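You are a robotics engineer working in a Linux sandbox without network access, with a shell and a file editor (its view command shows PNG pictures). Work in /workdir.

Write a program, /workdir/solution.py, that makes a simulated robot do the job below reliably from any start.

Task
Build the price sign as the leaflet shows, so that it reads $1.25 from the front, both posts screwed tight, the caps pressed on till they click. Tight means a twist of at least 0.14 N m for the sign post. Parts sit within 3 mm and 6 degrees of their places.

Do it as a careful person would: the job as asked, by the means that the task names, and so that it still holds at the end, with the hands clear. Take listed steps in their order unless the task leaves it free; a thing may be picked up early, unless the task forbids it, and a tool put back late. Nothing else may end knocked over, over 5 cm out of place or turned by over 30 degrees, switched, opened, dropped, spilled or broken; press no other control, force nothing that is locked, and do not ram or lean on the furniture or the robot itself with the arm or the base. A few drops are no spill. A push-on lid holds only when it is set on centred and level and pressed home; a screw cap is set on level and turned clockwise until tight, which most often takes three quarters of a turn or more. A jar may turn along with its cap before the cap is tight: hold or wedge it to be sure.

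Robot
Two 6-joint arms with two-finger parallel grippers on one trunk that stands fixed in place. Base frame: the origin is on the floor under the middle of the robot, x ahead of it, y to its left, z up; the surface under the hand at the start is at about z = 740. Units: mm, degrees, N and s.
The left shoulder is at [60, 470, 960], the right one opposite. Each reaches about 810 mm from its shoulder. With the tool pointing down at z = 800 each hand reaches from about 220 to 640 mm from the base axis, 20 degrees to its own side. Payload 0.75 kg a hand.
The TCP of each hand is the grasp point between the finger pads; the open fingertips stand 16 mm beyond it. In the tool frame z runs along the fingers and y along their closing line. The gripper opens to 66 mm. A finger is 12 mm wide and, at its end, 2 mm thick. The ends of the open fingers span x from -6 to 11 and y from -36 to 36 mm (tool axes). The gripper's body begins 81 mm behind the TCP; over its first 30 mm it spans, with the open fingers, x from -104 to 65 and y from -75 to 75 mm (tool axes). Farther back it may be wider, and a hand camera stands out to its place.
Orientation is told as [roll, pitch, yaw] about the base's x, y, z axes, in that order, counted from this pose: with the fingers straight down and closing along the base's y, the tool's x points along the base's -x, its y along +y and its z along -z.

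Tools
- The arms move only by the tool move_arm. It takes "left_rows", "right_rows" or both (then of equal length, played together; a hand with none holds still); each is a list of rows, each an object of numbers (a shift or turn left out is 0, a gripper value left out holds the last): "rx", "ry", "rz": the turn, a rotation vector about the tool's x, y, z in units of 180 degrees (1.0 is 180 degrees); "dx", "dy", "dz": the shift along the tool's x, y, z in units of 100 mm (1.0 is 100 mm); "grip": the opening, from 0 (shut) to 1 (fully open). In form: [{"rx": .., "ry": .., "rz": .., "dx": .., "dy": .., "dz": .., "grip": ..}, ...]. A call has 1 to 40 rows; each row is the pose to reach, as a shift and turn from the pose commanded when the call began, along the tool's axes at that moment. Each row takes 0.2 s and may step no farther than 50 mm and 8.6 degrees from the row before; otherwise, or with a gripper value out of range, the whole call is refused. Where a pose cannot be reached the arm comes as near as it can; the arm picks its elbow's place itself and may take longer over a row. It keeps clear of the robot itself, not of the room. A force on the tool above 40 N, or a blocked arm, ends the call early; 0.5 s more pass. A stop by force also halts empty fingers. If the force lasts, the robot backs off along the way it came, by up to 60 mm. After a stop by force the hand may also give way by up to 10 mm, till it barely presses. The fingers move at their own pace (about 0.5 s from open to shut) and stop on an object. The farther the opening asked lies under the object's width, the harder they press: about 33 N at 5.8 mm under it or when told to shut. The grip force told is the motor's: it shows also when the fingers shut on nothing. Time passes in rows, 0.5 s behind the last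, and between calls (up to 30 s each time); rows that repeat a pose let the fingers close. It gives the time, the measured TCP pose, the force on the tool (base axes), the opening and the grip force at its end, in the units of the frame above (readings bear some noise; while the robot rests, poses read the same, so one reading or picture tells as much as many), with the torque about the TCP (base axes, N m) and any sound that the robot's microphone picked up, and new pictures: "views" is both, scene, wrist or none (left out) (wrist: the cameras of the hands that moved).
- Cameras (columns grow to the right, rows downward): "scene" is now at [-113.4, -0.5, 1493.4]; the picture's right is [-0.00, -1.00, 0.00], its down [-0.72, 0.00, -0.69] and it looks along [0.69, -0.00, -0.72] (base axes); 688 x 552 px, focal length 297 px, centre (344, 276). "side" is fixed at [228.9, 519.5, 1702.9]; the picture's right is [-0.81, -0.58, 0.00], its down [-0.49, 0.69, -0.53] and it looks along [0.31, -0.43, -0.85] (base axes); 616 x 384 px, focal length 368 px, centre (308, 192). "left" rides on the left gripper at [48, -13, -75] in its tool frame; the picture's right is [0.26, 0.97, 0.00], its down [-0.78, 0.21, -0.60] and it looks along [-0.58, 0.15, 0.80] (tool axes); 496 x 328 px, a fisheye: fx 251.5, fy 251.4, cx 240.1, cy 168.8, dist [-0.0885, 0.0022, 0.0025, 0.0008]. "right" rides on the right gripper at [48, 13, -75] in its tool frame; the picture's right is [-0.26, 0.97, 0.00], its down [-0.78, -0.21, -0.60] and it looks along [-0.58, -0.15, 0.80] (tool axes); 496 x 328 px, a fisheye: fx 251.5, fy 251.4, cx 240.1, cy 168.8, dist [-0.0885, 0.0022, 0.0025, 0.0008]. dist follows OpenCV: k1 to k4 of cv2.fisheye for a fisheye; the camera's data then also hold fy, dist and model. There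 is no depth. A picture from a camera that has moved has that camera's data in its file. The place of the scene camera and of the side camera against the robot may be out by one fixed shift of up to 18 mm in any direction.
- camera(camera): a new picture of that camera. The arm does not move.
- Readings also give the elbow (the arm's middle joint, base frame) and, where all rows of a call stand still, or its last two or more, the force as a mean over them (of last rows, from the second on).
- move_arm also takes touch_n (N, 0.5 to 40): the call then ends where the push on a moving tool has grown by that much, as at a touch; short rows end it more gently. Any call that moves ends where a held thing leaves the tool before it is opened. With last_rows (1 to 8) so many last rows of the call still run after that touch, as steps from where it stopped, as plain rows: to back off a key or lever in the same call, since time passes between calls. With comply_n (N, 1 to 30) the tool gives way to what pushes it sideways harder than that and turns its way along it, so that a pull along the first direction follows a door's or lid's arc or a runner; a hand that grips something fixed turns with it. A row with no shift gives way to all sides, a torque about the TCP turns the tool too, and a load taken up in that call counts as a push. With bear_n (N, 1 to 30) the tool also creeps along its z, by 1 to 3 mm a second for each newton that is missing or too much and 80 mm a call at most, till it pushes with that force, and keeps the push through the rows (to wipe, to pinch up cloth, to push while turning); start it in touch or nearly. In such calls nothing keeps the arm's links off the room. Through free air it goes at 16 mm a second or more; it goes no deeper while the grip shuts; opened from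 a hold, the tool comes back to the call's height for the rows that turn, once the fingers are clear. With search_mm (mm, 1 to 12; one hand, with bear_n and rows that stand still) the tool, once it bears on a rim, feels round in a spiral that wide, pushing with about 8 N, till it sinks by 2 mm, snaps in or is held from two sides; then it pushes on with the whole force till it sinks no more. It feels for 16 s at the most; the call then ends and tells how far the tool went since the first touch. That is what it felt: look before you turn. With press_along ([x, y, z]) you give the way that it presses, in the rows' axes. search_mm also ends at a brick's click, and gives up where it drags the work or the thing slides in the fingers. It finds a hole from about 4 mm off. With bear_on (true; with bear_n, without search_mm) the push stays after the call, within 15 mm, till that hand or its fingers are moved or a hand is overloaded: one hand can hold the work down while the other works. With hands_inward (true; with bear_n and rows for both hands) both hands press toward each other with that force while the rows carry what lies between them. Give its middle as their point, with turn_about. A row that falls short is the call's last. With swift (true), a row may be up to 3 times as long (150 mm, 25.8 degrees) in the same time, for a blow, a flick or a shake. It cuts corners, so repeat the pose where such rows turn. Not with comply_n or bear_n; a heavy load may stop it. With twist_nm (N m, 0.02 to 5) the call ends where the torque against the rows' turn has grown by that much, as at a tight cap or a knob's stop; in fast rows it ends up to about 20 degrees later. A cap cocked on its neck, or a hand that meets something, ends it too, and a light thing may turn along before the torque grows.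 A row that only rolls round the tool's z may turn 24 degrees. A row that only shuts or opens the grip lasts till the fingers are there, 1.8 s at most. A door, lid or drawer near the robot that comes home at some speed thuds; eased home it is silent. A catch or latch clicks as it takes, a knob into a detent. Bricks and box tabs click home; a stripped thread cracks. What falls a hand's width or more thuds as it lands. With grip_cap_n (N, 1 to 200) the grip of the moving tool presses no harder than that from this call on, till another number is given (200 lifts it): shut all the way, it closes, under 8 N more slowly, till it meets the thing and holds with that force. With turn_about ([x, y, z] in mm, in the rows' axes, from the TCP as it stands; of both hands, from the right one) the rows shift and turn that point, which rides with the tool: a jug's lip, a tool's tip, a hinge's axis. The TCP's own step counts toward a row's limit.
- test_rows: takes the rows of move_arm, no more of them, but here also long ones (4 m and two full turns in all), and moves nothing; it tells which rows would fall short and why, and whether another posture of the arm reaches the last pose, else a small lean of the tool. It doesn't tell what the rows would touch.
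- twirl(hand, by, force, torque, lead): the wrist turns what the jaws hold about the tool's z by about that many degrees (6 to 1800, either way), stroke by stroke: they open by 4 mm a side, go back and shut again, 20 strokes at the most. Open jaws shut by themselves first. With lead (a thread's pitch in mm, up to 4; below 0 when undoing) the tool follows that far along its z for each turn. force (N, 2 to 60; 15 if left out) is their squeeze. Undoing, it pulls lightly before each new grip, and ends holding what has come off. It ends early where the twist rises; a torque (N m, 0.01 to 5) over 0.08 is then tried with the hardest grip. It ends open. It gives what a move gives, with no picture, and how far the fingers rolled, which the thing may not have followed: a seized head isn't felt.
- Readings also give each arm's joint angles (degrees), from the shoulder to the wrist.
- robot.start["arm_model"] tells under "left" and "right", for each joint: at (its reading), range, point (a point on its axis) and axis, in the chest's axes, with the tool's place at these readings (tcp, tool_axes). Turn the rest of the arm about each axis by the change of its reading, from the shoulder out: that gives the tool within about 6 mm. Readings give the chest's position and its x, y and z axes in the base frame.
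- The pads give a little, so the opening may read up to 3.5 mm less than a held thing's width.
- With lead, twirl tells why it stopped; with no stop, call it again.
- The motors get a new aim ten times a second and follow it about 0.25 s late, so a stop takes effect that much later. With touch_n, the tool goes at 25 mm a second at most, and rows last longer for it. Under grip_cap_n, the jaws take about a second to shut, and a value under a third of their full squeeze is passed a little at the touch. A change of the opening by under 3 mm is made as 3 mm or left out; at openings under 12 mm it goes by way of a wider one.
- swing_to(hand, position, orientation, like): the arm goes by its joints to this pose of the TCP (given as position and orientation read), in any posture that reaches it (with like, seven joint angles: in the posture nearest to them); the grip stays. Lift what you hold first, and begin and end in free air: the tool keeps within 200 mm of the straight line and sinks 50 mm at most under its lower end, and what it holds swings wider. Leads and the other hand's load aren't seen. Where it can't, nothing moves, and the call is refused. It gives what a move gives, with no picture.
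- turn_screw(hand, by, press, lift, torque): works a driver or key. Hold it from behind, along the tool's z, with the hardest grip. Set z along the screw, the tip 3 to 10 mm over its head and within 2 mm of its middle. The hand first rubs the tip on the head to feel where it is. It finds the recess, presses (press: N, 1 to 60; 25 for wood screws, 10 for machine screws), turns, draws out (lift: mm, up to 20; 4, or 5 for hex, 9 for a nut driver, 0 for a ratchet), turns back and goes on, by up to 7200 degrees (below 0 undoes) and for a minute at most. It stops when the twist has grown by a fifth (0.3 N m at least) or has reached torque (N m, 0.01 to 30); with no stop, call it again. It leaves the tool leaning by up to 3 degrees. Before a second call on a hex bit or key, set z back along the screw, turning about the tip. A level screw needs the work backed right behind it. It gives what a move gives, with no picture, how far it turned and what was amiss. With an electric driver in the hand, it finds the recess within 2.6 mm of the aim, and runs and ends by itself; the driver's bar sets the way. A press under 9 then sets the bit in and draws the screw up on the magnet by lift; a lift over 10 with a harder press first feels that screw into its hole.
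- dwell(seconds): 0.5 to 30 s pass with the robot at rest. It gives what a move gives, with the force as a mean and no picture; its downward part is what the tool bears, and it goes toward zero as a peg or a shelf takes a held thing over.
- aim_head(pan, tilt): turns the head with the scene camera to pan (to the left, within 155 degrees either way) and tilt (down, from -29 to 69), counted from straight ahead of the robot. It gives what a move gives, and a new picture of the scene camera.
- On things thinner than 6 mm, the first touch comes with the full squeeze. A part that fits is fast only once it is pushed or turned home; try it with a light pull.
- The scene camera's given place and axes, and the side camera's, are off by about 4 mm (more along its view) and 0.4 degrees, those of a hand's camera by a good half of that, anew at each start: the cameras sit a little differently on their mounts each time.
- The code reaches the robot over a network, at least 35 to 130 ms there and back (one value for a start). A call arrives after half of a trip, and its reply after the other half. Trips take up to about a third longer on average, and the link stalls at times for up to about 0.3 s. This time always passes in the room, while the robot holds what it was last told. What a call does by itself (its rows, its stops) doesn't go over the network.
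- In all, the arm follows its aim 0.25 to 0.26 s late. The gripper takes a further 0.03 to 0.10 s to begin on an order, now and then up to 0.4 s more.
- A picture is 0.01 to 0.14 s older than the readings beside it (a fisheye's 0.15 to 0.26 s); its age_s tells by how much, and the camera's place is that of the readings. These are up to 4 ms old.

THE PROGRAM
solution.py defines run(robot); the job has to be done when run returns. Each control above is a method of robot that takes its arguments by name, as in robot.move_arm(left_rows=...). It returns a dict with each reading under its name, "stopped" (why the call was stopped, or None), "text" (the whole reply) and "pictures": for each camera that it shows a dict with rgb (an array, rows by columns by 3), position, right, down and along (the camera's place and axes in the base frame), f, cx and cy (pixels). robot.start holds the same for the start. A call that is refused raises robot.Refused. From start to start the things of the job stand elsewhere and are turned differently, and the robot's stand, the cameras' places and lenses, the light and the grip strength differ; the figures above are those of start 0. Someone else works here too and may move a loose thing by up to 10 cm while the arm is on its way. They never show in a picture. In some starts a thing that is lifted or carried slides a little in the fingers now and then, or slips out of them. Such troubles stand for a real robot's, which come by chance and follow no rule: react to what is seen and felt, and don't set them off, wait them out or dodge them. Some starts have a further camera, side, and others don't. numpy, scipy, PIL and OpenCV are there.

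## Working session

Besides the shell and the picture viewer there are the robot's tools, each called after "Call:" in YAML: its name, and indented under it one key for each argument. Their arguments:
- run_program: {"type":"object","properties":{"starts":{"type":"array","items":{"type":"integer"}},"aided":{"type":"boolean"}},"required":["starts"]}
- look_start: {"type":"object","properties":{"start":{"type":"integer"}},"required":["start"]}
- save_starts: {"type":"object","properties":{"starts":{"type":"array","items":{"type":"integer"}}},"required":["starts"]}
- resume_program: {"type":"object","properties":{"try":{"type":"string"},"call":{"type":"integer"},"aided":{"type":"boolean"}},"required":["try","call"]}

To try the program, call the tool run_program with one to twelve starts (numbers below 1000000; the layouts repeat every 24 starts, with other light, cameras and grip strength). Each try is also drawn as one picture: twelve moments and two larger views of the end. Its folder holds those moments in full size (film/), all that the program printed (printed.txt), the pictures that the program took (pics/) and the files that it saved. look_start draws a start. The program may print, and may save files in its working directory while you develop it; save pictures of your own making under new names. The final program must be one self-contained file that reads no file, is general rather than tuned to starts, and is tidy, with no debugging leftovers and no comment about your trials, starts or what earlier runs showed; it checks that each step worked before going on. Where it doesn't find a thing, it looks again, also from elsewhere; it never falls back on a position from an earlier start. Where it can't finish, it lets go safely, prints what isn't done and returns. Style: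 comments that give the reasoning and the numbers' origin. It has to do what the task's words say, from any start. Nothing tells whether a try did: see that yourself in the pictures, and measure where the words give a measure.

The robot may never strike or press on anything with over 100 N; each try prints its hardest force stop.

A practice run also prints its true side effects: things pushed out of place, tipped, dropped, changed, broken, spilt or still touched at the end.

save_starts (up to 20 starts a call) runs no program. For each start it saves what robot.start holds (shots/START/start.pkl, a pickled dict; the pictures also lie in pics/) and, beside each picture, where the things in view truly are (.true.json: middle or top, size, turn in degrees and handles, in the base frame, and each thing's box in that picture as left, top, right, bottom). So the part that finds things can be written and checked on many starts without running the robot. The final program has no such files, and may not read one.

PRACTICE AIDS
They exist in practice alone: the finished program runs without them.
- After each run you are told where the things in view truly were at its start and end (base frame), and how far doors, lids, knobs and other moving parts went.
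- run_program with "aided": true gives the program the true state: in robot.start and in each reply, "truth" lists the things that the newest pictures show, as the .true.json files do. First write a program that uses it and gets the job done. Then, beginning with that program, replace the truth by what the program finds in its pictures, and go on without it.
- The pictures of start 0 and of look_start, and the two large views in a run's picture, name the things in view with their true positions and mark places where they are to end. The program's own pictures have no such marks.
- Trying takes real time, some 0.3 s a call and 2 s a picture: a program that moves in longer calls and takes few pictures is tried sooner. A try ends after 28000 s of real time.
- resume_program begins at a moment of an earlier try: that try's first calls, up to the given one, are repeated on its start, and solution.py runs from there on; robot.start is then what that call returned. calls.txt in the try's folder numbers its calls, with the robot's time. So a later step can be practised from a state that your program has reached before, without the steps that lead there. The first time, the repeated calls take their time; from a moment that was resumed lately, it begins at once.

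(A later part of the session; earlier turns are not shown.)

```bash
cd /workdir && wc -l src/*.py && ls runs | tail -5
```

```text
   164 src/a_geom.py
   176 src/b_shapes.py
   191 src/c_view.py
    58 src/d_hand.py
    87 src/e_parts.py
    77 src/explib.py
   146 src/f_belief.py
   234 src/g_arm.py
   226 src/h_room.py
   351 src/i_finding.py
   312 src/j_handling.py
   208 src/k_site.py
   203 src/l_fitting.py
   268 src/m_build.py
    91 src/n_job.py
   144 src/rec.py
  2936 total
021_start79
021_start80
021_start81
021_start82
021_start83
```

```bash
cd /workdir && cat src/l_fitting.py src/m_build.py
```

```text
# ---------------------------------------------------------------------------
# Fitting a held part into its seat, watched by both hands' cameras.
# ---------------------------------------------------------------------------

class Seat:
    """A part's place on the thing that carries it. It begins to enter so many mm above that place,
    with the points of its underside that lie at these x."""

    def __init__(self, parent, point, entry, ends=(0.0,)):
        self.parent, self.place, self.entry, self.ends = parent, pose(point), entry, ends

    def pose(self, height=0.0):
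        return self.parent.pose @ self.place @ pose(UP * height)

    def miss(self, part):
        return gap(self.pose(), part.pose)

    def heights(self, part):
        return carry(inverse(self.pose()) @ part.pose, [(x, 0, 0) for x in self.ends])[:, 2]

    def spin_like(self, place):
        self.place = self.place @ pose(R=rot_z(30 * round(yaw_of(inverse(self.pose()) @ place) / 30)))


# Where a watching hand has the thing that it watches, in its tool's frame: ahead of the open fingers.
WATCHED_AT = ((25, 0, 80), (15, 0, 115), (0, 0, 160), (0, 0, 210), (-25, 0, 75))
# The aims (x, y, yaw) of one try after the other. The holes have 0.7 mm of play, and the pictures may be as far out.
DITHER = ((0, 0, 0), (0, 0, 0), (0.6, 0, 0), (-0.6, 0, 0), (0, 0.6, 0), (0, -0.6, 0), (0, 0, 0.3), (0, 0, -0.3),
          (1.2, 0, 0), (-1.2, 0, 0))

HOVER = 7.0  # mm over a rim from which a part is lined up; a move may miss by half of that
NUDGES = 3


class Fitting(Siting):
    def watch(self, worker, tools, point):
        """Stations the free hand where its camera sees a point across the working hand's line of sight."""
        arm = self.other(worker)
        postures = [q for q in (worker.aim(T, 1) for T in tools) if q is not None]
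        busy = [solid for q in postures for solid in worker.solids(q, FULL_OPENING)]
        sight = unit((point - (tools[0] @ worker.camera.place)[:3, 3]) * (1, 1, 0))
        screens = busy + [(body.shape, body.pose) for body in self.bodies if body is not worker.held]
        stations = [arm.q] + [arm.aim(pose(point, tool_axes(yaw, pitch)) @ pose(np.negative(at)), 1)
                              for yaw in range(0, 360, 15) for pitch in (20, 35, 50, 62) for at in WATCHED_AT]

        def worth(q):
            camera = arm.pose_at(q) @ arm.camera.place
            ray = point - camera[:3, 3]
            if unit(ray) @ camera[:3, 2] < 0.8:
                return 0.0
            # It should look down a little, to see the rims of holes; staying put saves a move.
            return ((0.15 + abs(np.cross(sight, unit(ray * (1, 1, 0)))[2])) * ramp(-unit(ray)[2], -0.2, 0.4) / length(ray)
                    * (1.1 if q is arm.q else 1))

        obstacles, blocked = self.obstacles(arm, other_arm=False), 0
        for q in sorted((q for q in stations if reserve(q) > 3), key=worth, reverse=True):
            eye = (arm.pose_at(q) @ arm.camera.place)[:3, 3]
            near = point + 16 * unit(eye - point)
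            if (self.room(arm, q, obstacles, 25) < 25 or clearance(arm.solids(q), busy, 30) < 30
                    or any(shape.hides(carry(inverse(T), eye), carry(inverse(T), [near]), 2)[0] for shape, T in screens)):
                continue
            if q is arm.q:
                return
            # If the working arm bars the way to one station after another, it is passed more closely.
            path = blocked < 8 and self.route(arm, q, blocked < 3)
            if path:
                if self.follow(arm, path, 200 if blocked < 3 else 100, FULL_OPENING):
                    raise Stuck("the %s arm was stopped on its way" % arm.hand)
                return
            blocked += 1
        self.make_room(worker, postures)

    def bring(self, arm, seat, watched=(0, 0, 0), lean=pose()):
        """Carries the held part to just above its seat; watched is the point of it that the other hand looks at."""
        def goal(height):
            return self.tool_for(arm, seat.pose(seat.entry) @ lean @ pose(UP * height))

        def room(height):
            q = arm.aim(goal(height))
            return -99.0 if reserve(q) < -5 else self.room(arm, q, obstacles, 16) - height / 50

        # A long move may end 10 mm off, so it ends where the part has most room: for a tile, over its neighbour.
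        obstacles = self.obstacles(arm, other_arm=False)
        height = max((14, 22, 40, 60, 78), key=room)
        self.travel(arm, goal(height), onward=height)
        self.watch(arm, [goal(10), goal(-min(seat.entry, 15) * (lean[2, 2] > 0.99))], carry(seat.pose(seat.entry), watched))
        self.check_seat(arm, seat)
        if height > 22:  # it has to pass close by its neighbours
            self.steer(arm, goal(height - 4), 2.0, 1.5)
        self.slide(arm, goal(HOVER), 50)
        if length(gap(arm.pose, goal(HOVER))[:3]) > 12:
            raise Stuck("the %s ran into something" % arm.held.kind)

    def check_seat(self, arm, seat, jolted=True):
        self.check_hold(arm, self.other(arm), jolted=jolted)
        if seat.parent.missing:
            raise Stuck("the %s is not where it was" % seat.parent.kind)

    def enter(self, arm, seat, rim, depth, lean=pose()):
        """Lowers the held part past the rim that is so high above its place, to so many mm below that.
        The arm is so soft that a miss presses with a few newtons only."""
        part = arm.held
        for aside in DITHER:
            def mouth():
                return seat.pose(rim) @ standing(*aside, z=0)

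            def goal(height, shift=(0, 0, 0)):
                return self.tool_for(arm, mouth() @ standing(*shift, z=height) @ lean)

            for looks in range(3):
                self.check_seat(arm, seat, jolted=looks == 0)
                if self.steer(arm, goal(HOVER), 3.0, 1.0, 1):
                    break
            self.slide(arm, goal(HOVER / 2), 30)
            self.slide(arm, goal(-depth), 20, free=False)
            for nudges in range(NUDGES + 1):
                self.check_seat(arm, seat)
                miss = gap(mouth(), part.pose @ inverse(lean))
                if seat.heights(part).max() < rim - depth / 2 and length(miss[:2]) < 3.5:
                    return
                if nudges == NUDGES or length(miss[:3]) > 5:
                    break
                if part.kind.endswith("tile") and miss[2] < -0.6:
                    miss[1] = 0  # its low corner is in: a push against the slot's wall would only jam it
                # Moves scatter by about a millimetre. But slid over the rim, on past the mouth, the part drops in
                # as it passes; a newton aside overcomes the rubbing of a newton or two downward.
                way = -unit(miss[:2])
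                beyond = (*(way - miss[:2] / 2), -1.5 * miss[5])
                path = [arm.aim(goal(height, beyond)) for height in (miss[2] - 2, -depth)]
                if any(q is None for q in path):
                    break
                self.follow(arm, path, 12, push=mouth()[:3, :2] @ way - UP, free=False)
            self.slide(arm, goal(HOVER), 40, free=False)
        raise Stuck("the %s does not go in" % part.kind)

    def leave(self, arm, seat, opening, back):
        part = arm.held
        self.relax(arm)
        self.let_go(arm, opening)
        self.rest_in(part, seat)
        self.back_off(arm, back)

    def rest_in(self, part, seat):
        """The part has been let go in its seat, where it may have stuck on the way down."""
        self.belief.put(part, seat.parent, seat.place, sigmas((0.6, 0.6, 3.0), (1.5, 1.5, 0 if part.kind in ROUND else 1.0)))
        self.belief.loosen(self.base, on_table(self.base, 0.3, 0.15))

    def is_home(self, part, seat):
        """Looks whether a part is all the way down in its seat, whose walls then keep it within the 3 mm and
        6 degrees that are allowed."""
        self.confirm(part, *self.arms.values())
        miss, heights = seat.miss(part), seat.heights(part)
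        return length(miss[:2]) < 5 and -5 < heights.min() and heights.max() < 2.0 and length(miss[3:5]) < 8

    def press(self, arm, force):
        """Pushes straight down where the hand is, harder and harder. Tells whether something clicked."""
        clicks = self.clicks
        for newtons in np.arange(6, force + 1, 5):
            stopped = self.follow(arm, [arm.q], 50, push=-newtons * UP, free=False) or self.play(arm, [arm.command] * 2)
            if stopped or self.clicks > clicks:
                break
        self.relax(arm)
        return self.clicks > clicks

    def press_on(self, part, x, force):
        """Presses on a part's top with the fingertips; on a dome they stand apart, so as not to slide off."""
        top, gape = part.shape.high[2], 8 * (part.kind == "cap")
        pokes = [Grip((x, 0, top), yaw, pitch, FINGERTIP, 0, gape, pitch / 15) for yaw in COMPASS for pitch in (0, 15, 30)]
        options = [(self.ease_of_taking(arm, part, part.pose, poke), arm, poke) for arm in self.arms.values() for poke in pokes]
        options = [(ease - poke.cost, arm, poke) for ease, arm, poke in options if ease is not None]
        if not options:
            raise Stuck("no hand can press on the %s" % part.kind)
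        _, arm, poke = max(options, key=lambda option: option[0])

        def goal(back):
            return part.pose @ poke.place @ pose((0, 0, -back))

        self.approach(arm, goal, (35, 20), 30)
        self.confirm(part, arm)
        self.slide(arm, goal(5), 50, gape)
        self.steer(arm, goal(3), 1.0, 1.0, 3)
        self.slide(arm, goal(-1), 25, free=False)
        clicked = self.press(arm, force)
        self.belief.loosen(part, np.diag(sigmas((0.3, 0.3, 3.0), (1.0, 1.0, 0.0)) ** 2))
        self.back_off(arm, 35)
        self.grip(arm, FULL_OPENING)
        self.watch(arm, [arm.pose], carry(part.pose, (x, 0, top / 2)))
        return clicked

    def settle(self, part, seat):
        """Makes sure that a part has gone all the way down, pressing on its higher end if it has not."""
        forces = [6, 12]
        while not self.is_home(part, seat):
            if not forces:
                raise Stuck("the %s does not sit in its place" % part.kind)
            self.press_on(part, 0.7 * seat.ends[seat.heights(part).argmax()], forces.pop(0))
        self.fix_in(part, seat)

    def fix_in(self, part, seat):
        tilts = (0.3, 0.1, 0.2) if part.kind.endswith("rail") else (1.5, 0.5, 0.5)  # flat things can lean in their slots
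        self.belief.pin(part, seat.place, sigmas((0.4, 0.4, 0.2), tilts))


# ---------------------------------------------------------------------------
# The leaflet's steps. Each can be called again after a mishap and goes on from what has been done.
# ---------------------------------------------------------------------------

POST_SEAT, POST_LOOSE = 16.2, 5.1  # the foot's height when screwed down, and how much higher it stands before
TILE_SLOT_DEPTH, CARD_SLOT_DEPTH = 14.0, 11.0
ROLL_FROM, ROLL_TO = 160.0, -164.0  # the left wrist's range for a clockwise stroke
THREAD = 1440.0  # degrees from the first turn to the seat
TIGHT = 0.23  # N m; with the joints' friction a loose post reads up to 0.21, a tight one 0.27 and more
CAGE = 8.0  # an opening that leaves a card 2 mm on either side
PARKING = {True: (380, 400), False: (300, -20)}  # where round and other things are set down within reach


class Building(Fitting):
    def __init__(self, robot):
        super().__init__(robot)
        self.base, self.tiles = None, {}
        self.chosen, self.turned, self.snapped = {}, collections.Counter(), {}

    def pick(self, kind, x):
        """Which of two equal parts goes to the stud at x: the nearer one."""
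        free = [body for body in self.all(kind) if body not in self.chosen.values()]
        if (kind, x) not in self.chosen:
            self.chosen[kind, x] = min(free, key=lambda body: (body.lost, length(gap(self.base.pose, body.pose)[:2])))
        return self.chosen[kind, x]

    def fetch_for(self, part, seat, errand):
        arm, grip, place = self.fetch(part, errand, footprint(self.base), PARKING[part.kind in ROUND])
        seat.spin_like(place)
        return arm, grip

    def roll(self, arm, to, **options):
        """Rolls the wrist alone to a joint angle."""
        by = ROLL_SIGN[arm.hand] * (to - arm.q[5])
        count = int(abs(by) / 22) + 1
        return self.play(arm, [arm.command @ pose(R=rot_z(by * (i + 1) / count)) for i in range(count)], **options)

    def wind_back(self, arm, seat, hold):
        """Spins a post's seat, so that a tool at hold on the post has a whole stroke ahead of it."""
        q = arm.aim(seat.pose(POST_LOOSE) @ hold)
        if q is None:
            raise Stuck("the stud is out of reach")
        seat.place = seat.place @ pose(R=rot_z(-ROLL_SIGN[arm.hand] * (ROLL_FROM - q[5])))

    def post_seat(self, x):
        return Seat(self.base, (x, STUD_Y, POST_SEAT), STUD_TOP - POST_SEAT)

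    def mount_post(self, x):
        post, seat, arm, grip = self.pick("post", x), self.post_seat(x), self.left, GRIPS["post"][0]
        if post.parent is self.base:
            self.wind_back(arm, seat, grip.place)
            post.place = pose(post.place[:3, 3], seat.place[:3, :3])
            self.close_in(arm, post, grip)
        else:
            errand = Errand(spun("post", seat.pose(POST_LOOSE)), 35, ("left",), lambda grip: grip.pitch == 0)
            arm, grip = self.fetch_for(post, seat, errand)
            self.wind_back(arm, seat, inverse(post.place))
            self.bring(arm, seat)
            self.enter(arm, seat, seat.entry, 5)
            self.slide(arm, self.tool_for(arm, seat.pose(POST_LOOSE - 1)), 25, free=False)
            self.turned[post] = 0
        self.screw_down(arm, post, seat, grip)

    def screw_down(self, arm, post, seat, grip):
        """Strokes of the wrist, until the twist rises where the thread should end, and at once again in a new grip."""
        stops = 0
        for _ in range(16):
            if arm.held is None:
                self.clasp(arm, grip, "post")
                arm.held, arm.hold = post, grip
                self.belief.attach(post, arm)
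            # A post that is off the wrist's axis would be levered; it is taken anew instead.
            if length(post.place[:2, 2]) < np.radians(2.0) and length(carry(post.place, UP * 50)[:2]) < 2.5:
                start, stopped = arm.q[5], self.roll(arm, ROLL_TO, twist_nm=0.1)
                stroke = (start - arm.q[5]) * (1 if self.holds(arm) else 0.5)  # it may have rolled out of the pads
                self.turned[post] += stroke
                stops = (stops if stroke < 90 else 0) + 1 if self.holds(arm) and "torque" in (stopped or "") else 0
            self.relax(arm)
            height = np.clip(seat.miss(post)[2], 0, POST_LOOSE)
            self.let_go(arm, grip.opening)
            self.belief.put(post, self.base, seat.place @ pose(UP * height), sigmas((0.25, 0.25, 1.0), (0.3, 0.3, 0)))
            self.belief.loosen(self.base, on_table(self.base, 0.4, 0.2))
            if stops >= (2 if self.turned[post] > THREAD - 300 else 4) or self.turned[post] > 2 * THREAD:
                break
            self.roll(arm, ROLL_FROM)
            self.confirm(post, arm, self.other(arm))
            self.steer(arm, post.pose @ grip.place, 1.0, 1.0)
        self.back_off(arm, 80)  # if it is not down, the tightening will tell

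    def tighten(self, x):
        """The pads slip on the post's middle at about the twist that is asked; on its foot they bear twice that."""
        post = self.pick("post", x)
        for _ in range(3):
            arm, grip = self.foot_grip(post)
            self.close_in(arm, post, grip)
            hold = inverse(post.pose) @ arm.pose

            def sweep(*angles):
                return [arm.aim(post.pose @ pose(R=rot_z(-angle)) @ hold) for angle in angles]

            self.clasp(arm, grip, "post's foot")
            self.follow(arm, sweep(*range(4, 29, 4)), 50, free=False)
            tight = self.reply[arm.hand + "_torque"][2] > TIGHT and arm.opening > grip.width - 5
            self.relax(arm)
            self.grip(arm, grip.opening)
            self.belief.loosen(self.base, on_table(self.base, 3.0, 1.5))
            self.back_off(arm, 65)
            self.confirm(post, arm)
            if tight and post.place[2, 3] < POST_SEAT + 2:
                self.belief.pin(post, self.post_seat(x).place, sigmas(0.2, (0.1, 0.1, 0)))
                return
        self.mount_post(x)
        raise Stuck("the post does not get tight")

    def foot_grip(self, post):
        options = []
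        for arm, yaw, pitch in itertools.product(self.arms.values(), range(0, 360, 15), (45, 52, 59)):
            grip = Grip((0, 0, 24), yaw, pitch, 3, 26, 22, 0)
            tools = [post.pose @ pose(R=rot_z(-angle)) @ grip.place for angle in (0, 15, 30)]
            ease = self.ease(arm, tools, self.obstacles(arm, [post], other_arm=False), grip.opening, post)
            if ease is not None and self.ease_of_taking(arm, post, post.pose, grip) is not None:
                options.append((ease - abs(arm.aim(tools[1], 1)[3]) / 40, arm, grip))
        if not options:
            raise Stuck("no hand reaches the post's foot")
        return max(options, key=lambda option: option[0])[1:]

    def rail_task(self, kind):
        rest = POST_FOOT if kind == "tile rail" else POST_SHOULDER
        seat = Seat(self.base, (0, STUD_Y, POST_SEAT + rest), POST_TOP - rest, (-STUD_X, STUD_X))
        return seat, Errand(spun(kind, seat.pose()), seat.entry + 22, suits=lambda grip: abs(grip.point[0]) <= 20)

    def gather_rail(self, kind):
        """Brings a far rail within reach while there is still room to move it."""
        rail, errand = self.all(kind)[0], self.rail_task(kind)[1]
        for _ in range(2):
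            if isinstance(rail.parent, Arm) or self.plan(rail, errand) is None:
                self.relocate(rail, footprint(self.base), PARKING[False], errand)

    def placed(self, part, seat):
        """Whether a part that an earlier try has left in its seat is home; if not, it is taken out again."""
        if part.parent is not seat.parent:
            return False
        seat.spin_like(part.pose)
        self.peer(seat.pose()[:3, 3], [])
        home = self.is_home(part, seat)
        if home:
            self.fix_in(part, seat)
        return home

    def hang_rail(self, kind):
        rail, (seat, errand) = self.all(kind)[0], self.rail_task(kind)
        if self.placed(rail, seat):
            return
        arm, grip = self.fetch_for(rail, seat, errand)
        # The holding hand's camera sees the end that lies ahead of it; the other hand watches the end behind.
        self.bring(arm, seat, (STUD_X * np.sign(grip.place[0, 0]), 0, 0))
        self.enter(arm, seat, seat.entry, 5)
        if kind == "tile rail":
            shoulder = POST_SHOULDER - POST_FOOT
            self.slide(arm, self.tool_for(arm, seat.pose(shoulder + HOVER)), 40, free=False)
            self.enter(arm, seat, shoulder, 5)
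        self.slide(arm, self.tool_for(arm, seat.pose(-1.5)), 40, free=False)
        self.leave(arm, seat, grip.opening, 45)
        self.settle(rail, seat)

    def slot_in(self, kind, x, depth, ends=(0.0,)):
        """A seat in a rail that faces the front, whichever way round the rail hangs."""
        rail = self.all(kind)[0]
        seat = Seat(rail, (x, 0, RAIL_HEIGHT[kind] - depth), depth, ends)
        seat.place = pose(R=rot_z(180 * round(yaw_of(rail.place) / 180))) @ seat.place
        return seat

    def slot_tile(self, sign, x):
        tile, seat = self.tiles[sign], self.slot_in("tile rail", x, TILE_SLOT_DEPTH)
        if self.placed(tile, seat):
            return
        arm, grip = self.fetch_for(tile, seat, Errand([seat.pose(seat.entry + 8)], 15, ("right",), play=0))
        # The slot is only 1 mm longer than the tile, so a corner goes in first, a little short of the slot's end.
        # The lean also keeps the tile off its neighbour on the way down.
        lean = pose((-0.3, -0.3, 0), rot_y(4))
        self.bring(arm, seat, lean=lean)
        self.enter(arm, seat, seat.entry, 7, lean)
        self.leave(arm, seat, grip.width + 4, 35)
        self.settle(tile, seat)

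    def press_cap(self, x):
        cap, rest = self.pick("cap", x), POST_SHOULDER + RAIL_HEIGHT["grooved rail"]
        seat = Seat(self.pick("post", x), (0, 0, rest), POST_TOP - rest)
        if cap.parent is not seat.parent:
            arm, grip = self.fetch_for(cap, seat, Errand(spun("cap", seat.pose(1)), 32))
            self.bring(arm, seat)
            self.enter(arm, seat, seat.entry, 4)
            clicks = self.clicks
            self.slide(arm, self.tool_for(arm, seat.pose(1.5)), 25, free=False)
            self.press(arm, 36)
            self.snapped[cap] = self.clicks > clicks
            self.leave(arm, seat, grip.opening, 40)
        # The cap may have slid up between the pads; on its top the fingers can press as hard as the arm may.
        for _ in range(2):
            self.snapped[cap] = self.snapped[cap] or self.press_on(cap, 0, 51)
        # One that is down after these pushes has clicked unheard.
        seat.spin_like(cap.pose)
        if not self.is_home(cap, seat) and not self.snapped[cap]:
            raise Stuck("the cap does not click on")

    def header_seat(self):
        return self.slot_in("grooved rail", 0, CARD_SLOT_DEPTH, (-50, 50))

    def slot_header(self):
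        card, seat = self.all("header card")[0], self.header_seat()
        if self.placed(card, seat):
            return
        arm, grip = self.fetch_for(card, seat, Errand([seat.pose(3)], 25))
        self.bring(arm, seat, (50 * np.sign(grip.place[0, 0]), 0, 0))
        self.enter(arm, seat, seat.entry, 6)
        self.slide(arm, self.tool_for(arm, seat.pose(0)), 25, free=False)
        self.relax(arm)
        hold = inverse(card.place)
        self.let_go(arm, CAGE)
        self.steady(arm, card, seat, hold)
        self.settle(card, seat)

    def steady(self, arm, card, seat, hold):
        """The header can lean by 6 degrees in its slots, but within 3 it rights itself. The fingers keep it
        within that till it is at rest."""
        self.rest_in(card, seat)
        self.steer(arm, seat.pose() @ hold, 1.0, 1.0)
        self.grip(arm, CAGE)
        self.call("dwell", seconds=1.0)
        self.grip(arm, 24)
        self.back_off(arm, 40)

    def right_header(self):
        card, seat = self.all("header card")[0], self.header_seat()
        for tries in range(4):
            self.belief.loosen(card, spread_about(pose(UP * CARD_SLOT_DEPTH / 2), sigmas(0.1, (3.0, 0.1, 0.1))))
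            if self.peer(carry(card.pose, (0, 0, 40)), []).get(card, 0.0) < SEEN:
                self.confirm(card, *self.arms.values())
            if abs(seat.miss(card)[3]) < 2.8:
                return self.fix_in(card, seat)
            takings = self.takings(card, card.pose, Errand([], 0), 3)
            if not takings or tries == 3:
                raise Stuck("the header card leans")
            _, arm, grip = takings[0]
            self.close_in(arm, card, grip)
            self.steady(arm, card, seat, grip.place)

    def slot_foot_card(self):
        """Upright over this slot the gripper's bar would meet the header. So the card goes in leaning forward,
        as far as the slot's mouth lets it; then the front finger tips it up, and it drops."""
        card, lean, depth = self.all("foot card")[0], pose(R=rot_x(18.5)), 3.5
        seat = Seat(self.base, (0, FOOT_SLOT_Y, BASE_TOP - CARD_SLOT_DEPTH), CARD_SLOT_DEPTH)
        if self.placed(card, seat):
            return
        arm, grip = self.fetch_for(card, seat, Errand([seat.pose(seat.entry - depth) @ lean], 25))
        self.bring(arm, seat, lean=lean)
        self.enter(arm, seat, seat.entry, depth, lean)
        # Opened to 13 mm and leaning by 26 degrees, the front tip pushes 1 mm past upright and the rear finger is clear.
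        tips = carry(inverse(card.place), (PAD_MIDDLE, 0, FINGERTIP))[2]
        tipped = self.tool_for(arm, seat.pose(seat.entry - 2.5) @ pose((0, 4.8, tips), rot_x(26)) @ pose(-tips * UP))
        arm.held = None
        self.rest_in(card, seat)
        self.slide(arm, tipped, 20, 13, free=False)
        self.back_off(arm, 40)
        self.grip(arm, FULL_OPENING)
        self.settle(card, seat)
```

```bash
cd /workdir && cat src/j_handling.py src/n_job.py
```

```text
# ---------------------------------------------------------------------------
# Handling: choosing a grip that serves at both ends of a move, taking, and setting down.
# ---------------------------------------------------------------------------

PAD_MIDDLE, FINGERTIP = 3.0, 17.0  # x of the pads' middle and z of their ends, in the tool's frame
COMPASS = range(0, 360, 30)


class Grip:
    """The tool's pose in a part's frame: point lies between the pads, depth mm from the TCP toward the tips."""

    def __init__(self, point, yaw, pitch, depth, width, gape, cost, lean=0.0):
        self.point, self.yaw, self.pitch, self.width, self.cost = np.array(point, float), yaw, pitch, width, cost
        self.opening = width + gape
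        self.place = pose(point, tool_axes(yaw, pitch)) @ pose((-PAD_MIDDLE, 0, -depth))
        # Leaning is for the approach alone; the shutting fingers set the part square again.
        self.approach = pose(point, tool_axes(yaw, pitch) @ rot_x(lean)) @ pose((-PAD_MIDDLE, 0, -depth))


def rail_grips():
    """Near its ends the hand may also lean about the rail, which reaches some 40 mm farther."""
    return [Grip((x, 0, 11 + abs(lean) / 4.5), yaw, pitch, depth, 21, 20 - abs(lean) / 3,
                 abs(x) / 30 + abs(pitch) / 25 + (pitch < 0) + depth / 3 + abs(lean) / 4, lean)
            for x in (0, -20, 20, -50, 50, -80, 80) for yaw in (0, 180)
            for pitch in (0, 15, 30, 45, 58, -15, -30, -45) for depth in (9, 12)
            for lean in ((0, -7, 7, -13, 13) if abs(x) == 80 and depth == 9 else (0,))]


def tile_grips(width):
    """By the edges from the front: only a tool that points forward reaches the rack's back row."""
    return [Grip((0, 0, 66), 90, pitch, 10.5, width, 11, abs(pitch - 44) / 6) for pitch in range(26, 57, 6)]


def card_grips(height, xs, pitches):
    """By the faces. The stand is at the end of the arm's reach, but a leaning hand pries at the card in its slot."""
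    return [Grip((x, 0, height), yaw, pitch, 8, 4, 18, abs(x) / 30 + abs(pitch) / 30 + abs(lean), lean)
            for x in xs for yaw in (0, 180) for pitch in pitches for lean in (0, -2, 2, -3.5, 3.5, -5, 5, -7, 7)]


GRIPS = {
    # Upright, the post's axis is the wrist's, so that a roll of the wrist screws it in.
    "post": [Grip((2, 0, 93) @ rot_z(-yaw) * (-1, -1, 1), yaw, 0, 0, 12.6, 26, 0) for yaw in COMPASS]
    + [Grip((0, 0, 78), yaw, pitch, 4, 12.6, 26, 1 + abs(pitch) / 30 + (pitch < 0))
       for yaw in COMPASS for pitch in (25, 45, 60, 75, -45, -60, -75)],
    "cap": [Grip((0, 0, 7), yaw, pitch, depth, 20, 20, pitch / 15 + depth / 3)
            for yaw in COMPASS for pitch in (0, 15, 30, 45) for depth in (12, 14)],
    "tile rail": rail_grips(),
    "grooved rail": rail_grips(),
    "tile": tile_grips(36),
    "point tile": tile_grips(20),
    "header card": card_grips(71, (0, -25, 25), range(-45, 46, 15)),
    "foot card": card_grips(43, (0,), (0,)),
}


class Errand:
    """Where a part is to go: poses that are equally good, the height of the straight way down to them,
    the hands that may bring it, and the grips that suit."""

    def __init__(self, places, rise, hands=HANDS, suits=lambda grip: True, play=8.0):
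        self.places, self.rise, self.hands, self.suits, self.play = places, rise, hands, suits, play


def spun(kind, place):
    """The poses in which a part looks the same."""
    turns = COMPASS if kind in ROUND else (0, 180) if kind.endswith("rail") else (0,)
    return [place @ pose(R=rot_z(angle)) for angle in turns]


def stands(part):
    """Whether it can stand on the table by itself, as tiles and cards cannot."""
    return not part.kind.endswith(("tile", "card"))


def stand_off(shape, grip):
    """How far back along its fingers the tool must be to have them 20 mm clear of the part."""
    points = carry(inverse(grip.place), shape.skin)
    return FINGERTIP + 20 - min(points[np.abs(points[:, 0]) < 25, 2].min(), 0)


def state_of(place):
    return np.array([*place[:2, 3], yaw_of(place)])


def footprint(body):
    """Points of a thing's outline on the table."""
    return carry(body.pose, body.shape.skin)[:, :2]


class Handling(Finding):
    def ease(self, arm, tools, obstacles, opening, part):
        """How comfortable these tool poses are (larger is better), or None if one is not possible.
        A part that cannot be set down in a better place may use up the margins, at a price."""
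        least_reserve, least_room = (0, 1.0) if stands(part) else (-5, -1.5)
        postures = []
        for T in tools:
            postures.append(arm.aim(T, 1))
            if reserve(postures[-1]) < least_reserve or np.abs(postures[-1] - postures[0]).max() > 70:
                return None
        room, spare = 16.0, min(20, *map(reserve, postures))
        for q, T in zip(postures, tools):
            solids = arm.solids(q, opening, T)
            if above_table(solids[:2]) < 1.2 or above_table(solids[2:]) < 10:
                return None
            # The fingers' place is known best, so they may come closest.
            room = min(room, clearance(solids[2:], obstacles, room + 4) - 4, clearance(solids[:2], obstacles, room))
            if room < least_room:
                return None
        return room / 5 + spare / 6 + 3 * min(room - 1, 0) + min(spare, 0) - 3 * (room < 1 or spare < 0)

    def ease_of_taking(self, arm, part, place, grip):
        tool = place @ grip.approach
        tools = [tool, tool @ pose((0, 0, -stand_off(part.shape, grip))), shifted(tool, 25 * UP)]
        return self.ease(arm, tools, self.obstacles(arm, [part], other_arm=False), grip.opening, part)

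    def easiest_place(self, arm, part, grip, errand):
        obstacles, best = self.obstacles(arm, [part], other_arm=False), (None, None)
        for place in errand.places:
            tool = place @ grip.place
            tools = [tool, shifted(tool, errand.rise * UP), tool @ pose((0, 0, -stand_off(part.shape, grip) + 15))]
            ease = self.ease(arm, tools, obstacles, grip.width + errand.play, part)
            if ease is not None:
                # Of equally easy poses the one that leaves the wrist near the middle of its range.
                ease -= abs(arm.aim(tool, 1)[5]) / 200 if part.kind in ROUND else 0
                best = max(best, (ease, place), key=lambda pair: -99 if pair[0] is None else pair[0])
        return best

    def takings(self, part, place, errand, most):
        """The best few (score, arm, grip) with which the part can be taken from a place."""
        found = []
        for grip in sorted(filter(errand.suits, GRIPS[part.kind]), key=lambda grip: grip.cost):
            if len(found) >= most and grip.cost > 6.6 - sorted(score for score, _, _ in found)[-most]:
                break  # no ease can make up for this cost
            for hand in errand.hands:
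                ease = self.ease_of_taking(self.arms[hand], part, place, grip)
                if ease is not None:
                    roll = self.arms[hand].aim(place @ grip.approach, 1)[5]
                    found.append((ease - grip.cost - abs(roll) / 150, self.arms[hand], grip))
        return sorted(found, key=lambda item: -item[0])

    def choose(self, part, errand, takings, tries=4):
        """The (arm, grip, place) that is best over both ends, or None."""
        found = []
        for score, arm, grip in takings:
            ease, place = self.easiest_place(arm, part, grip, errand)
            if ease is not None:
                found.append((score + ease, arm, grip, place))
                if len(found) >= tries:
                    break
        return max(found, key=lambda item: item[0])[1:] if found else None

    def spots(self, part, keep_clear, toward):
        """Free places on the table, those nearest to a point first."""
        others = [footprint(body) for body in self.bodies if body is not part and body.parent is None]
        taken = cKDTree(np.vstack(others + [keep_clear]))
        yaws = (0,) if part.kind in ROUND else range(-90, 90, 15)
        grid = itertools.product(range(240, 580, 20), range(-360, 620, 20), yaws)
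        outline, berth = part.shape.skin[part.shape.skin[:, 2] == 0][::3], 55 if part.kind in ROUND else 28
        for x, y, yaw in sorted(grid, key=lambda spot: length(spot[:2] - np.array(toward))):
            points = carry(standing(x, y, yaw), outline)[:, :2]
            if points[:, 0].min() > 215 and points[:, 1].min() > -400 and taken.query(points)[0].min() > berth:
                yield standing(x, y, yaw)

    def relocate(self, part, keep_clear, toward, then=None):
        """Sets a part down near a point, if possible where it can be taken for the errand that follows."""
        takings, fallback = self.ways_to_take(part, Errand([], 0), 12)[:30], None
        for spot in itertools.islice(self.spots(part, keep_clear, toward), 150):
            step = self.choose(part, Errand(spun(part.kind, spot), 30, play=20), takings, 2)
            fallback = fallback or step
            if step and (then is None or self.choose(part, then, self.takings(part, spot, then, 2), 1)):
                break
        else:
            step = fallback
        if step is None:
            raise Stuck("the %s cannot be moved from where it is" % part.kind)
        arm, grip, place = step
        self.take(arm, part, grip)
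        self.set_down(arm, grip, place)

    def ways_to_take(self, part, errand, most):
        if part.missing:
            raise Stuck("the %s is not found" % part.kind)
        if isinstance(part.parent, Arm):
            arm = part.parent
            return [(0.0, arm, arm.hold)] if arm.hand in errand.hands and errand.suits(arm.hold) else []
        return self.takings(part, part.pose, errand, most)

    def plan(self, part, errand):
        return self.choose(part, errand, self.ways_to_take(part, errand, 4))

    def fetch(self, part, errand, keep_clear, toward):
        """Takes a part in a grip that suits the errand, if need be after setting it down within reach."""
        for _ in range(3):
            step = self.plan(part, errand)
            if step:
                self.take(step[0], part, step[1])
                return step
            if not stands(part):
                break
            self.relocate(part, keep_clear, toward, errand)
        raise Stuck("no grip on the %s suits" % part.kind)

    def steer(self, arm, goal, shift, angle, tries=2):
        """Small moves until the tool is within so many mm and degrees of a pose. Tells whether it was so at once."""
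        for done in range(tries):
            miss = gap(arm.pose, goal)
            if length(miss[:3]) < shift and length(miss[3:]) < angle:
                return done == 0
            self.slide(arm, goal, 40)
        return False

    def confirm(self, part, *arms):
        if self.look(*arms).get(part, 0.0) < SEEN:
            # The next look is to search more widely.
            self.belief.loosen(part, self.slack(part))
            part.checked = False
            raise Stuck("the %s is not where it was" % part.kind)

    def approach(self, arm, goal, distances, opening=None):
        """Travels to the first of these distances from which goal(distance) can be reached, and gives it."""
        for distance in distances:
            if reserve(arm.aim(goal(distance))) > -3:
                break
        self.travel(arm, goal(distance), opening, distance)
        return distance

    def close_in(self, arm, part, grip):
        """Brings the open fingers round a part, looking twice on the way."""
        away = stand_off(part.shape, grip)

        def goal(back=0.0):
            return part.pose @ grip.approach @ pose((0, 0, -back))

        self.approach(arm, goal, (away + 15, away, away - 10), FULL_OPENING)
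        self.confirm(part, arm)
        self.slide(arm, goal(away - 12), 70, grip.opening)
        self.confirm(part, arm)
        self.steer(arm, goal(away - 12), 2.0, 2.0)
        if self.slide(arm, goal(), 50):
            raise Stuck("the fingers ran into something at the %s" % part.kind)
        self.steer(arm, goal(), 1.2, 1.2)

    def clasp(self, arm, grip, what):
        self.grip(arm, 0)
        if not grip.width - 3.5 < arm.opening < grip.width + 2:
            shut = arm.opening
            self.grip(arm, grip.opening)
            raise Stuck("the fingers shut to %.1f mm on the %s" % (shut, what))

    def take(self, arm, part, grip):
        if arm.held is not part:
            self.close_in(arm, part, grip)
            self.clasp(arm, grip, part.kind)
            self.belief.attach(part, arm)
            arm.held, arm.hold = part, grip
            self.square_up(arm, grip)
            self.lift(arm)
        self.check_hold(arm)

    def lift(self, arm):
        """Lifts the held part straight up, till it is clear of what it stood in or hung on."""
        part, obstacles = arm.held, self.obstacles(arm, other_arm=False)
        height = next((h for h in range(25, 140, 10) if clearance([(part.shape, shifted(part.pose, h * UP))], obstacles, 4) >= 4), 25)
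        for share in (1.0, 0.75, 0.55):
            path = self.line(arm, shifted(arm.pose, share * height * UP))
            if path:
                return self.follow(arm, path, 50, free=False)

    def square_up(self, arm, grip):
        """The pads have centred the part and turned its faces to theirs."""
        part = arm.held
        seat = part.place @ grip.place
        ideal = pose((seat[0, 3], 0, seat[2, 3]), rot_y(turn_of(seat[:3, :3])[1])) @ inverse(grip.place)
        self.belief.put(part, arm, ideal, np.zeros(6))
        self.belief.loosen(part, spread_about(grip.place, sigmas((1.2, 0.4, 1.2), (0.7, 2.0, 0.7)) * flushness(part)))

    def holds(self, arm):
        return arm.held is not None and arm.opening > max(arm.hold.width - 4, 0.8)

    def check_hold(self, arm, *eyes, jolted=True):
        if not self.holds(arm):
            raise Stuck("the %s has slipped out" % arm.held.kind)
        self.belief.loosen(arm.held, self.slack(arm.held) / (9 if jolted else 60))
        self.confirm(arm.held, arm, *eyes)

    def tool_for(self, arm, place):
        """The tool's pose that brings the held part to a place."""
        return place @ inverse(arm.held.place)

    def let_go(self, arm, opening):
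        part, arm.held = arm.held, None
        self.grip(arm, opening)
        self.belief.attach(part, None, sigmas(1.0, 1.0))

    def back_off(self, arm, by):
        for share in (1.0, 0.7, 0.4):
            path = self.line(arm, arm.pose @ pose((0, 0, -by * share)))
            if path:
                return self.follow(arm, path, 80)

    def set_down(self, arm, grip, place):
        part = arm.held
        self.travel(arm, self.tool_for(arm, shifted(place, 25 * UP)))
        self.check_hold(arm)
        self.slide(arm, self.tool_for(arm, shifted(place, 5 * UP)), 50)
        self.slide(arm, self.tool_for(arm, shifted(place, -1.5 * UP)), 25, free=False)
        self.let_go(arm, grip.opening)
        self.lay(part, standing(*state_of(part.pose)), 3.5, 1.5)
        self.back_off(arm, stand_off(part.shape, grip))
        self.confirm(part, arm)


# ---------------------------------------------------------------------------
# The job: the steps in the leaflet's order, each tried again after a mishap.
# ---------------------------------------------------------------------------

KIT = ("rack", "stand", "base", "tile rail", "grooved rail", "cap", "cap", "post", "post")
TRIES = 6


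class Job(Building):
    def steps(self):
        yield "finding the parts", self.survey
        yield "bringing the base within reach", lambda: self.place_base(self.base)
        for side, x in (("right", STUD_X), ("left", -STUD_X)):
            yield "screwing on the %s post" % side, functools.partial(self.mount_post, x)
        for side, x in (("right", STUD_X), ("left", -STUD_X)):
            yield "tightening the %s post" % side, functools.partial(self.tighten, x)
        yield "the tile rail", functools.partial(self.hang_rail, "tile rail")
        yield "bringing the grooved rail within reach", functools.partial(self.gather_rail, "grooved rail")
        for sign, x in zip(PRICE, SLOT_X):
            yield "the tile '%s'" % sign, functools.partial(self.slot_tile, sign, x)
        yield "the grooved rail", functools.partial(self.hang_rail, "grooved rail")
        for side, x in (("right", STUD_X), ("left", -STUD_X)):
            yield "the %s cap" % side, functools.partial(self.press_cap, x)
        yield "the header card", self.slot_header
        yield "setting the header upright", self.right_header
        yield "the foot card", self.slot_foot_card
        yield "a last look at the header", self.right_header

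    def survey(self):
        if self.base is None:
            for arm in self.arms.values():
                self.swing(arm, REST[arm.hand])
                self.calibrate_camera(arm)
            self.call("aim_head", pan=0, tilt=48)
            for kind in KIT:
                self.expect(kind)
            self.base = self.all("base")[0]
        self.find(24)
        lost = sorted({body.kind for body in self.bodies if body.lost})
        if lost:
            raise Stuck("not found: " + ", ".join(lost))
        self.tiles = self.read_tiles(self.all("rack")[0])

    def get_clear(self):
        """After a mishap: notes what has slipped out, and takes both hands away from what they were at."""
        for arm in self.arms.values():
            if arm.held is not None and not self.holds(arm):
                part, arm.held = arm.held, None
                self.belief.attach(part, None)
                part.lost = True
            if arm.held is not None:
                self.lift(arm)
            elif self.room(arm, arm.q, self.obstacles(arm, other_arm=False), 15) < 15:
                self.back_off(arm, 60)

    def attempt(self, name, step):
        for tries in range(TRIES):
            try:
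                if tries:
                    self.get_clear()
                    self.look(*self.arms.values())
                if self.base is not None:
                    self.views = self.views if tries else []
                    self.find(14 if tries else 5)
                step()
                return True
            except (Stuck, self.robot.Refused) as trouble:
                print("%s: %s" % (name, trouble))
        return False

    def finish(self):
        """Sets down what is still held and takes the hands clear."""
        for arm in self.arms.values():
            try:
                self.get_clear()
                if arm.held is not None:
                    self.relocate(arm.held, footprint(self.base), PARKING[False])
                self.withdraw(arm)
            except (Stuck, self.robot.Refused) as trouble:
                print("while clearing the hands: %s" % trouble)

    def work(self):
        steps = list(self.steps())
        while steps and self.attempt(*steps[0]):
            steps.pop(0)
        self.finish()
        print("Not done: " + ", ".join(name for name, _ in steps) if steps else "The sign is built and reads " + PRICE)


def run(robot):
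    Job(robot).work()
```

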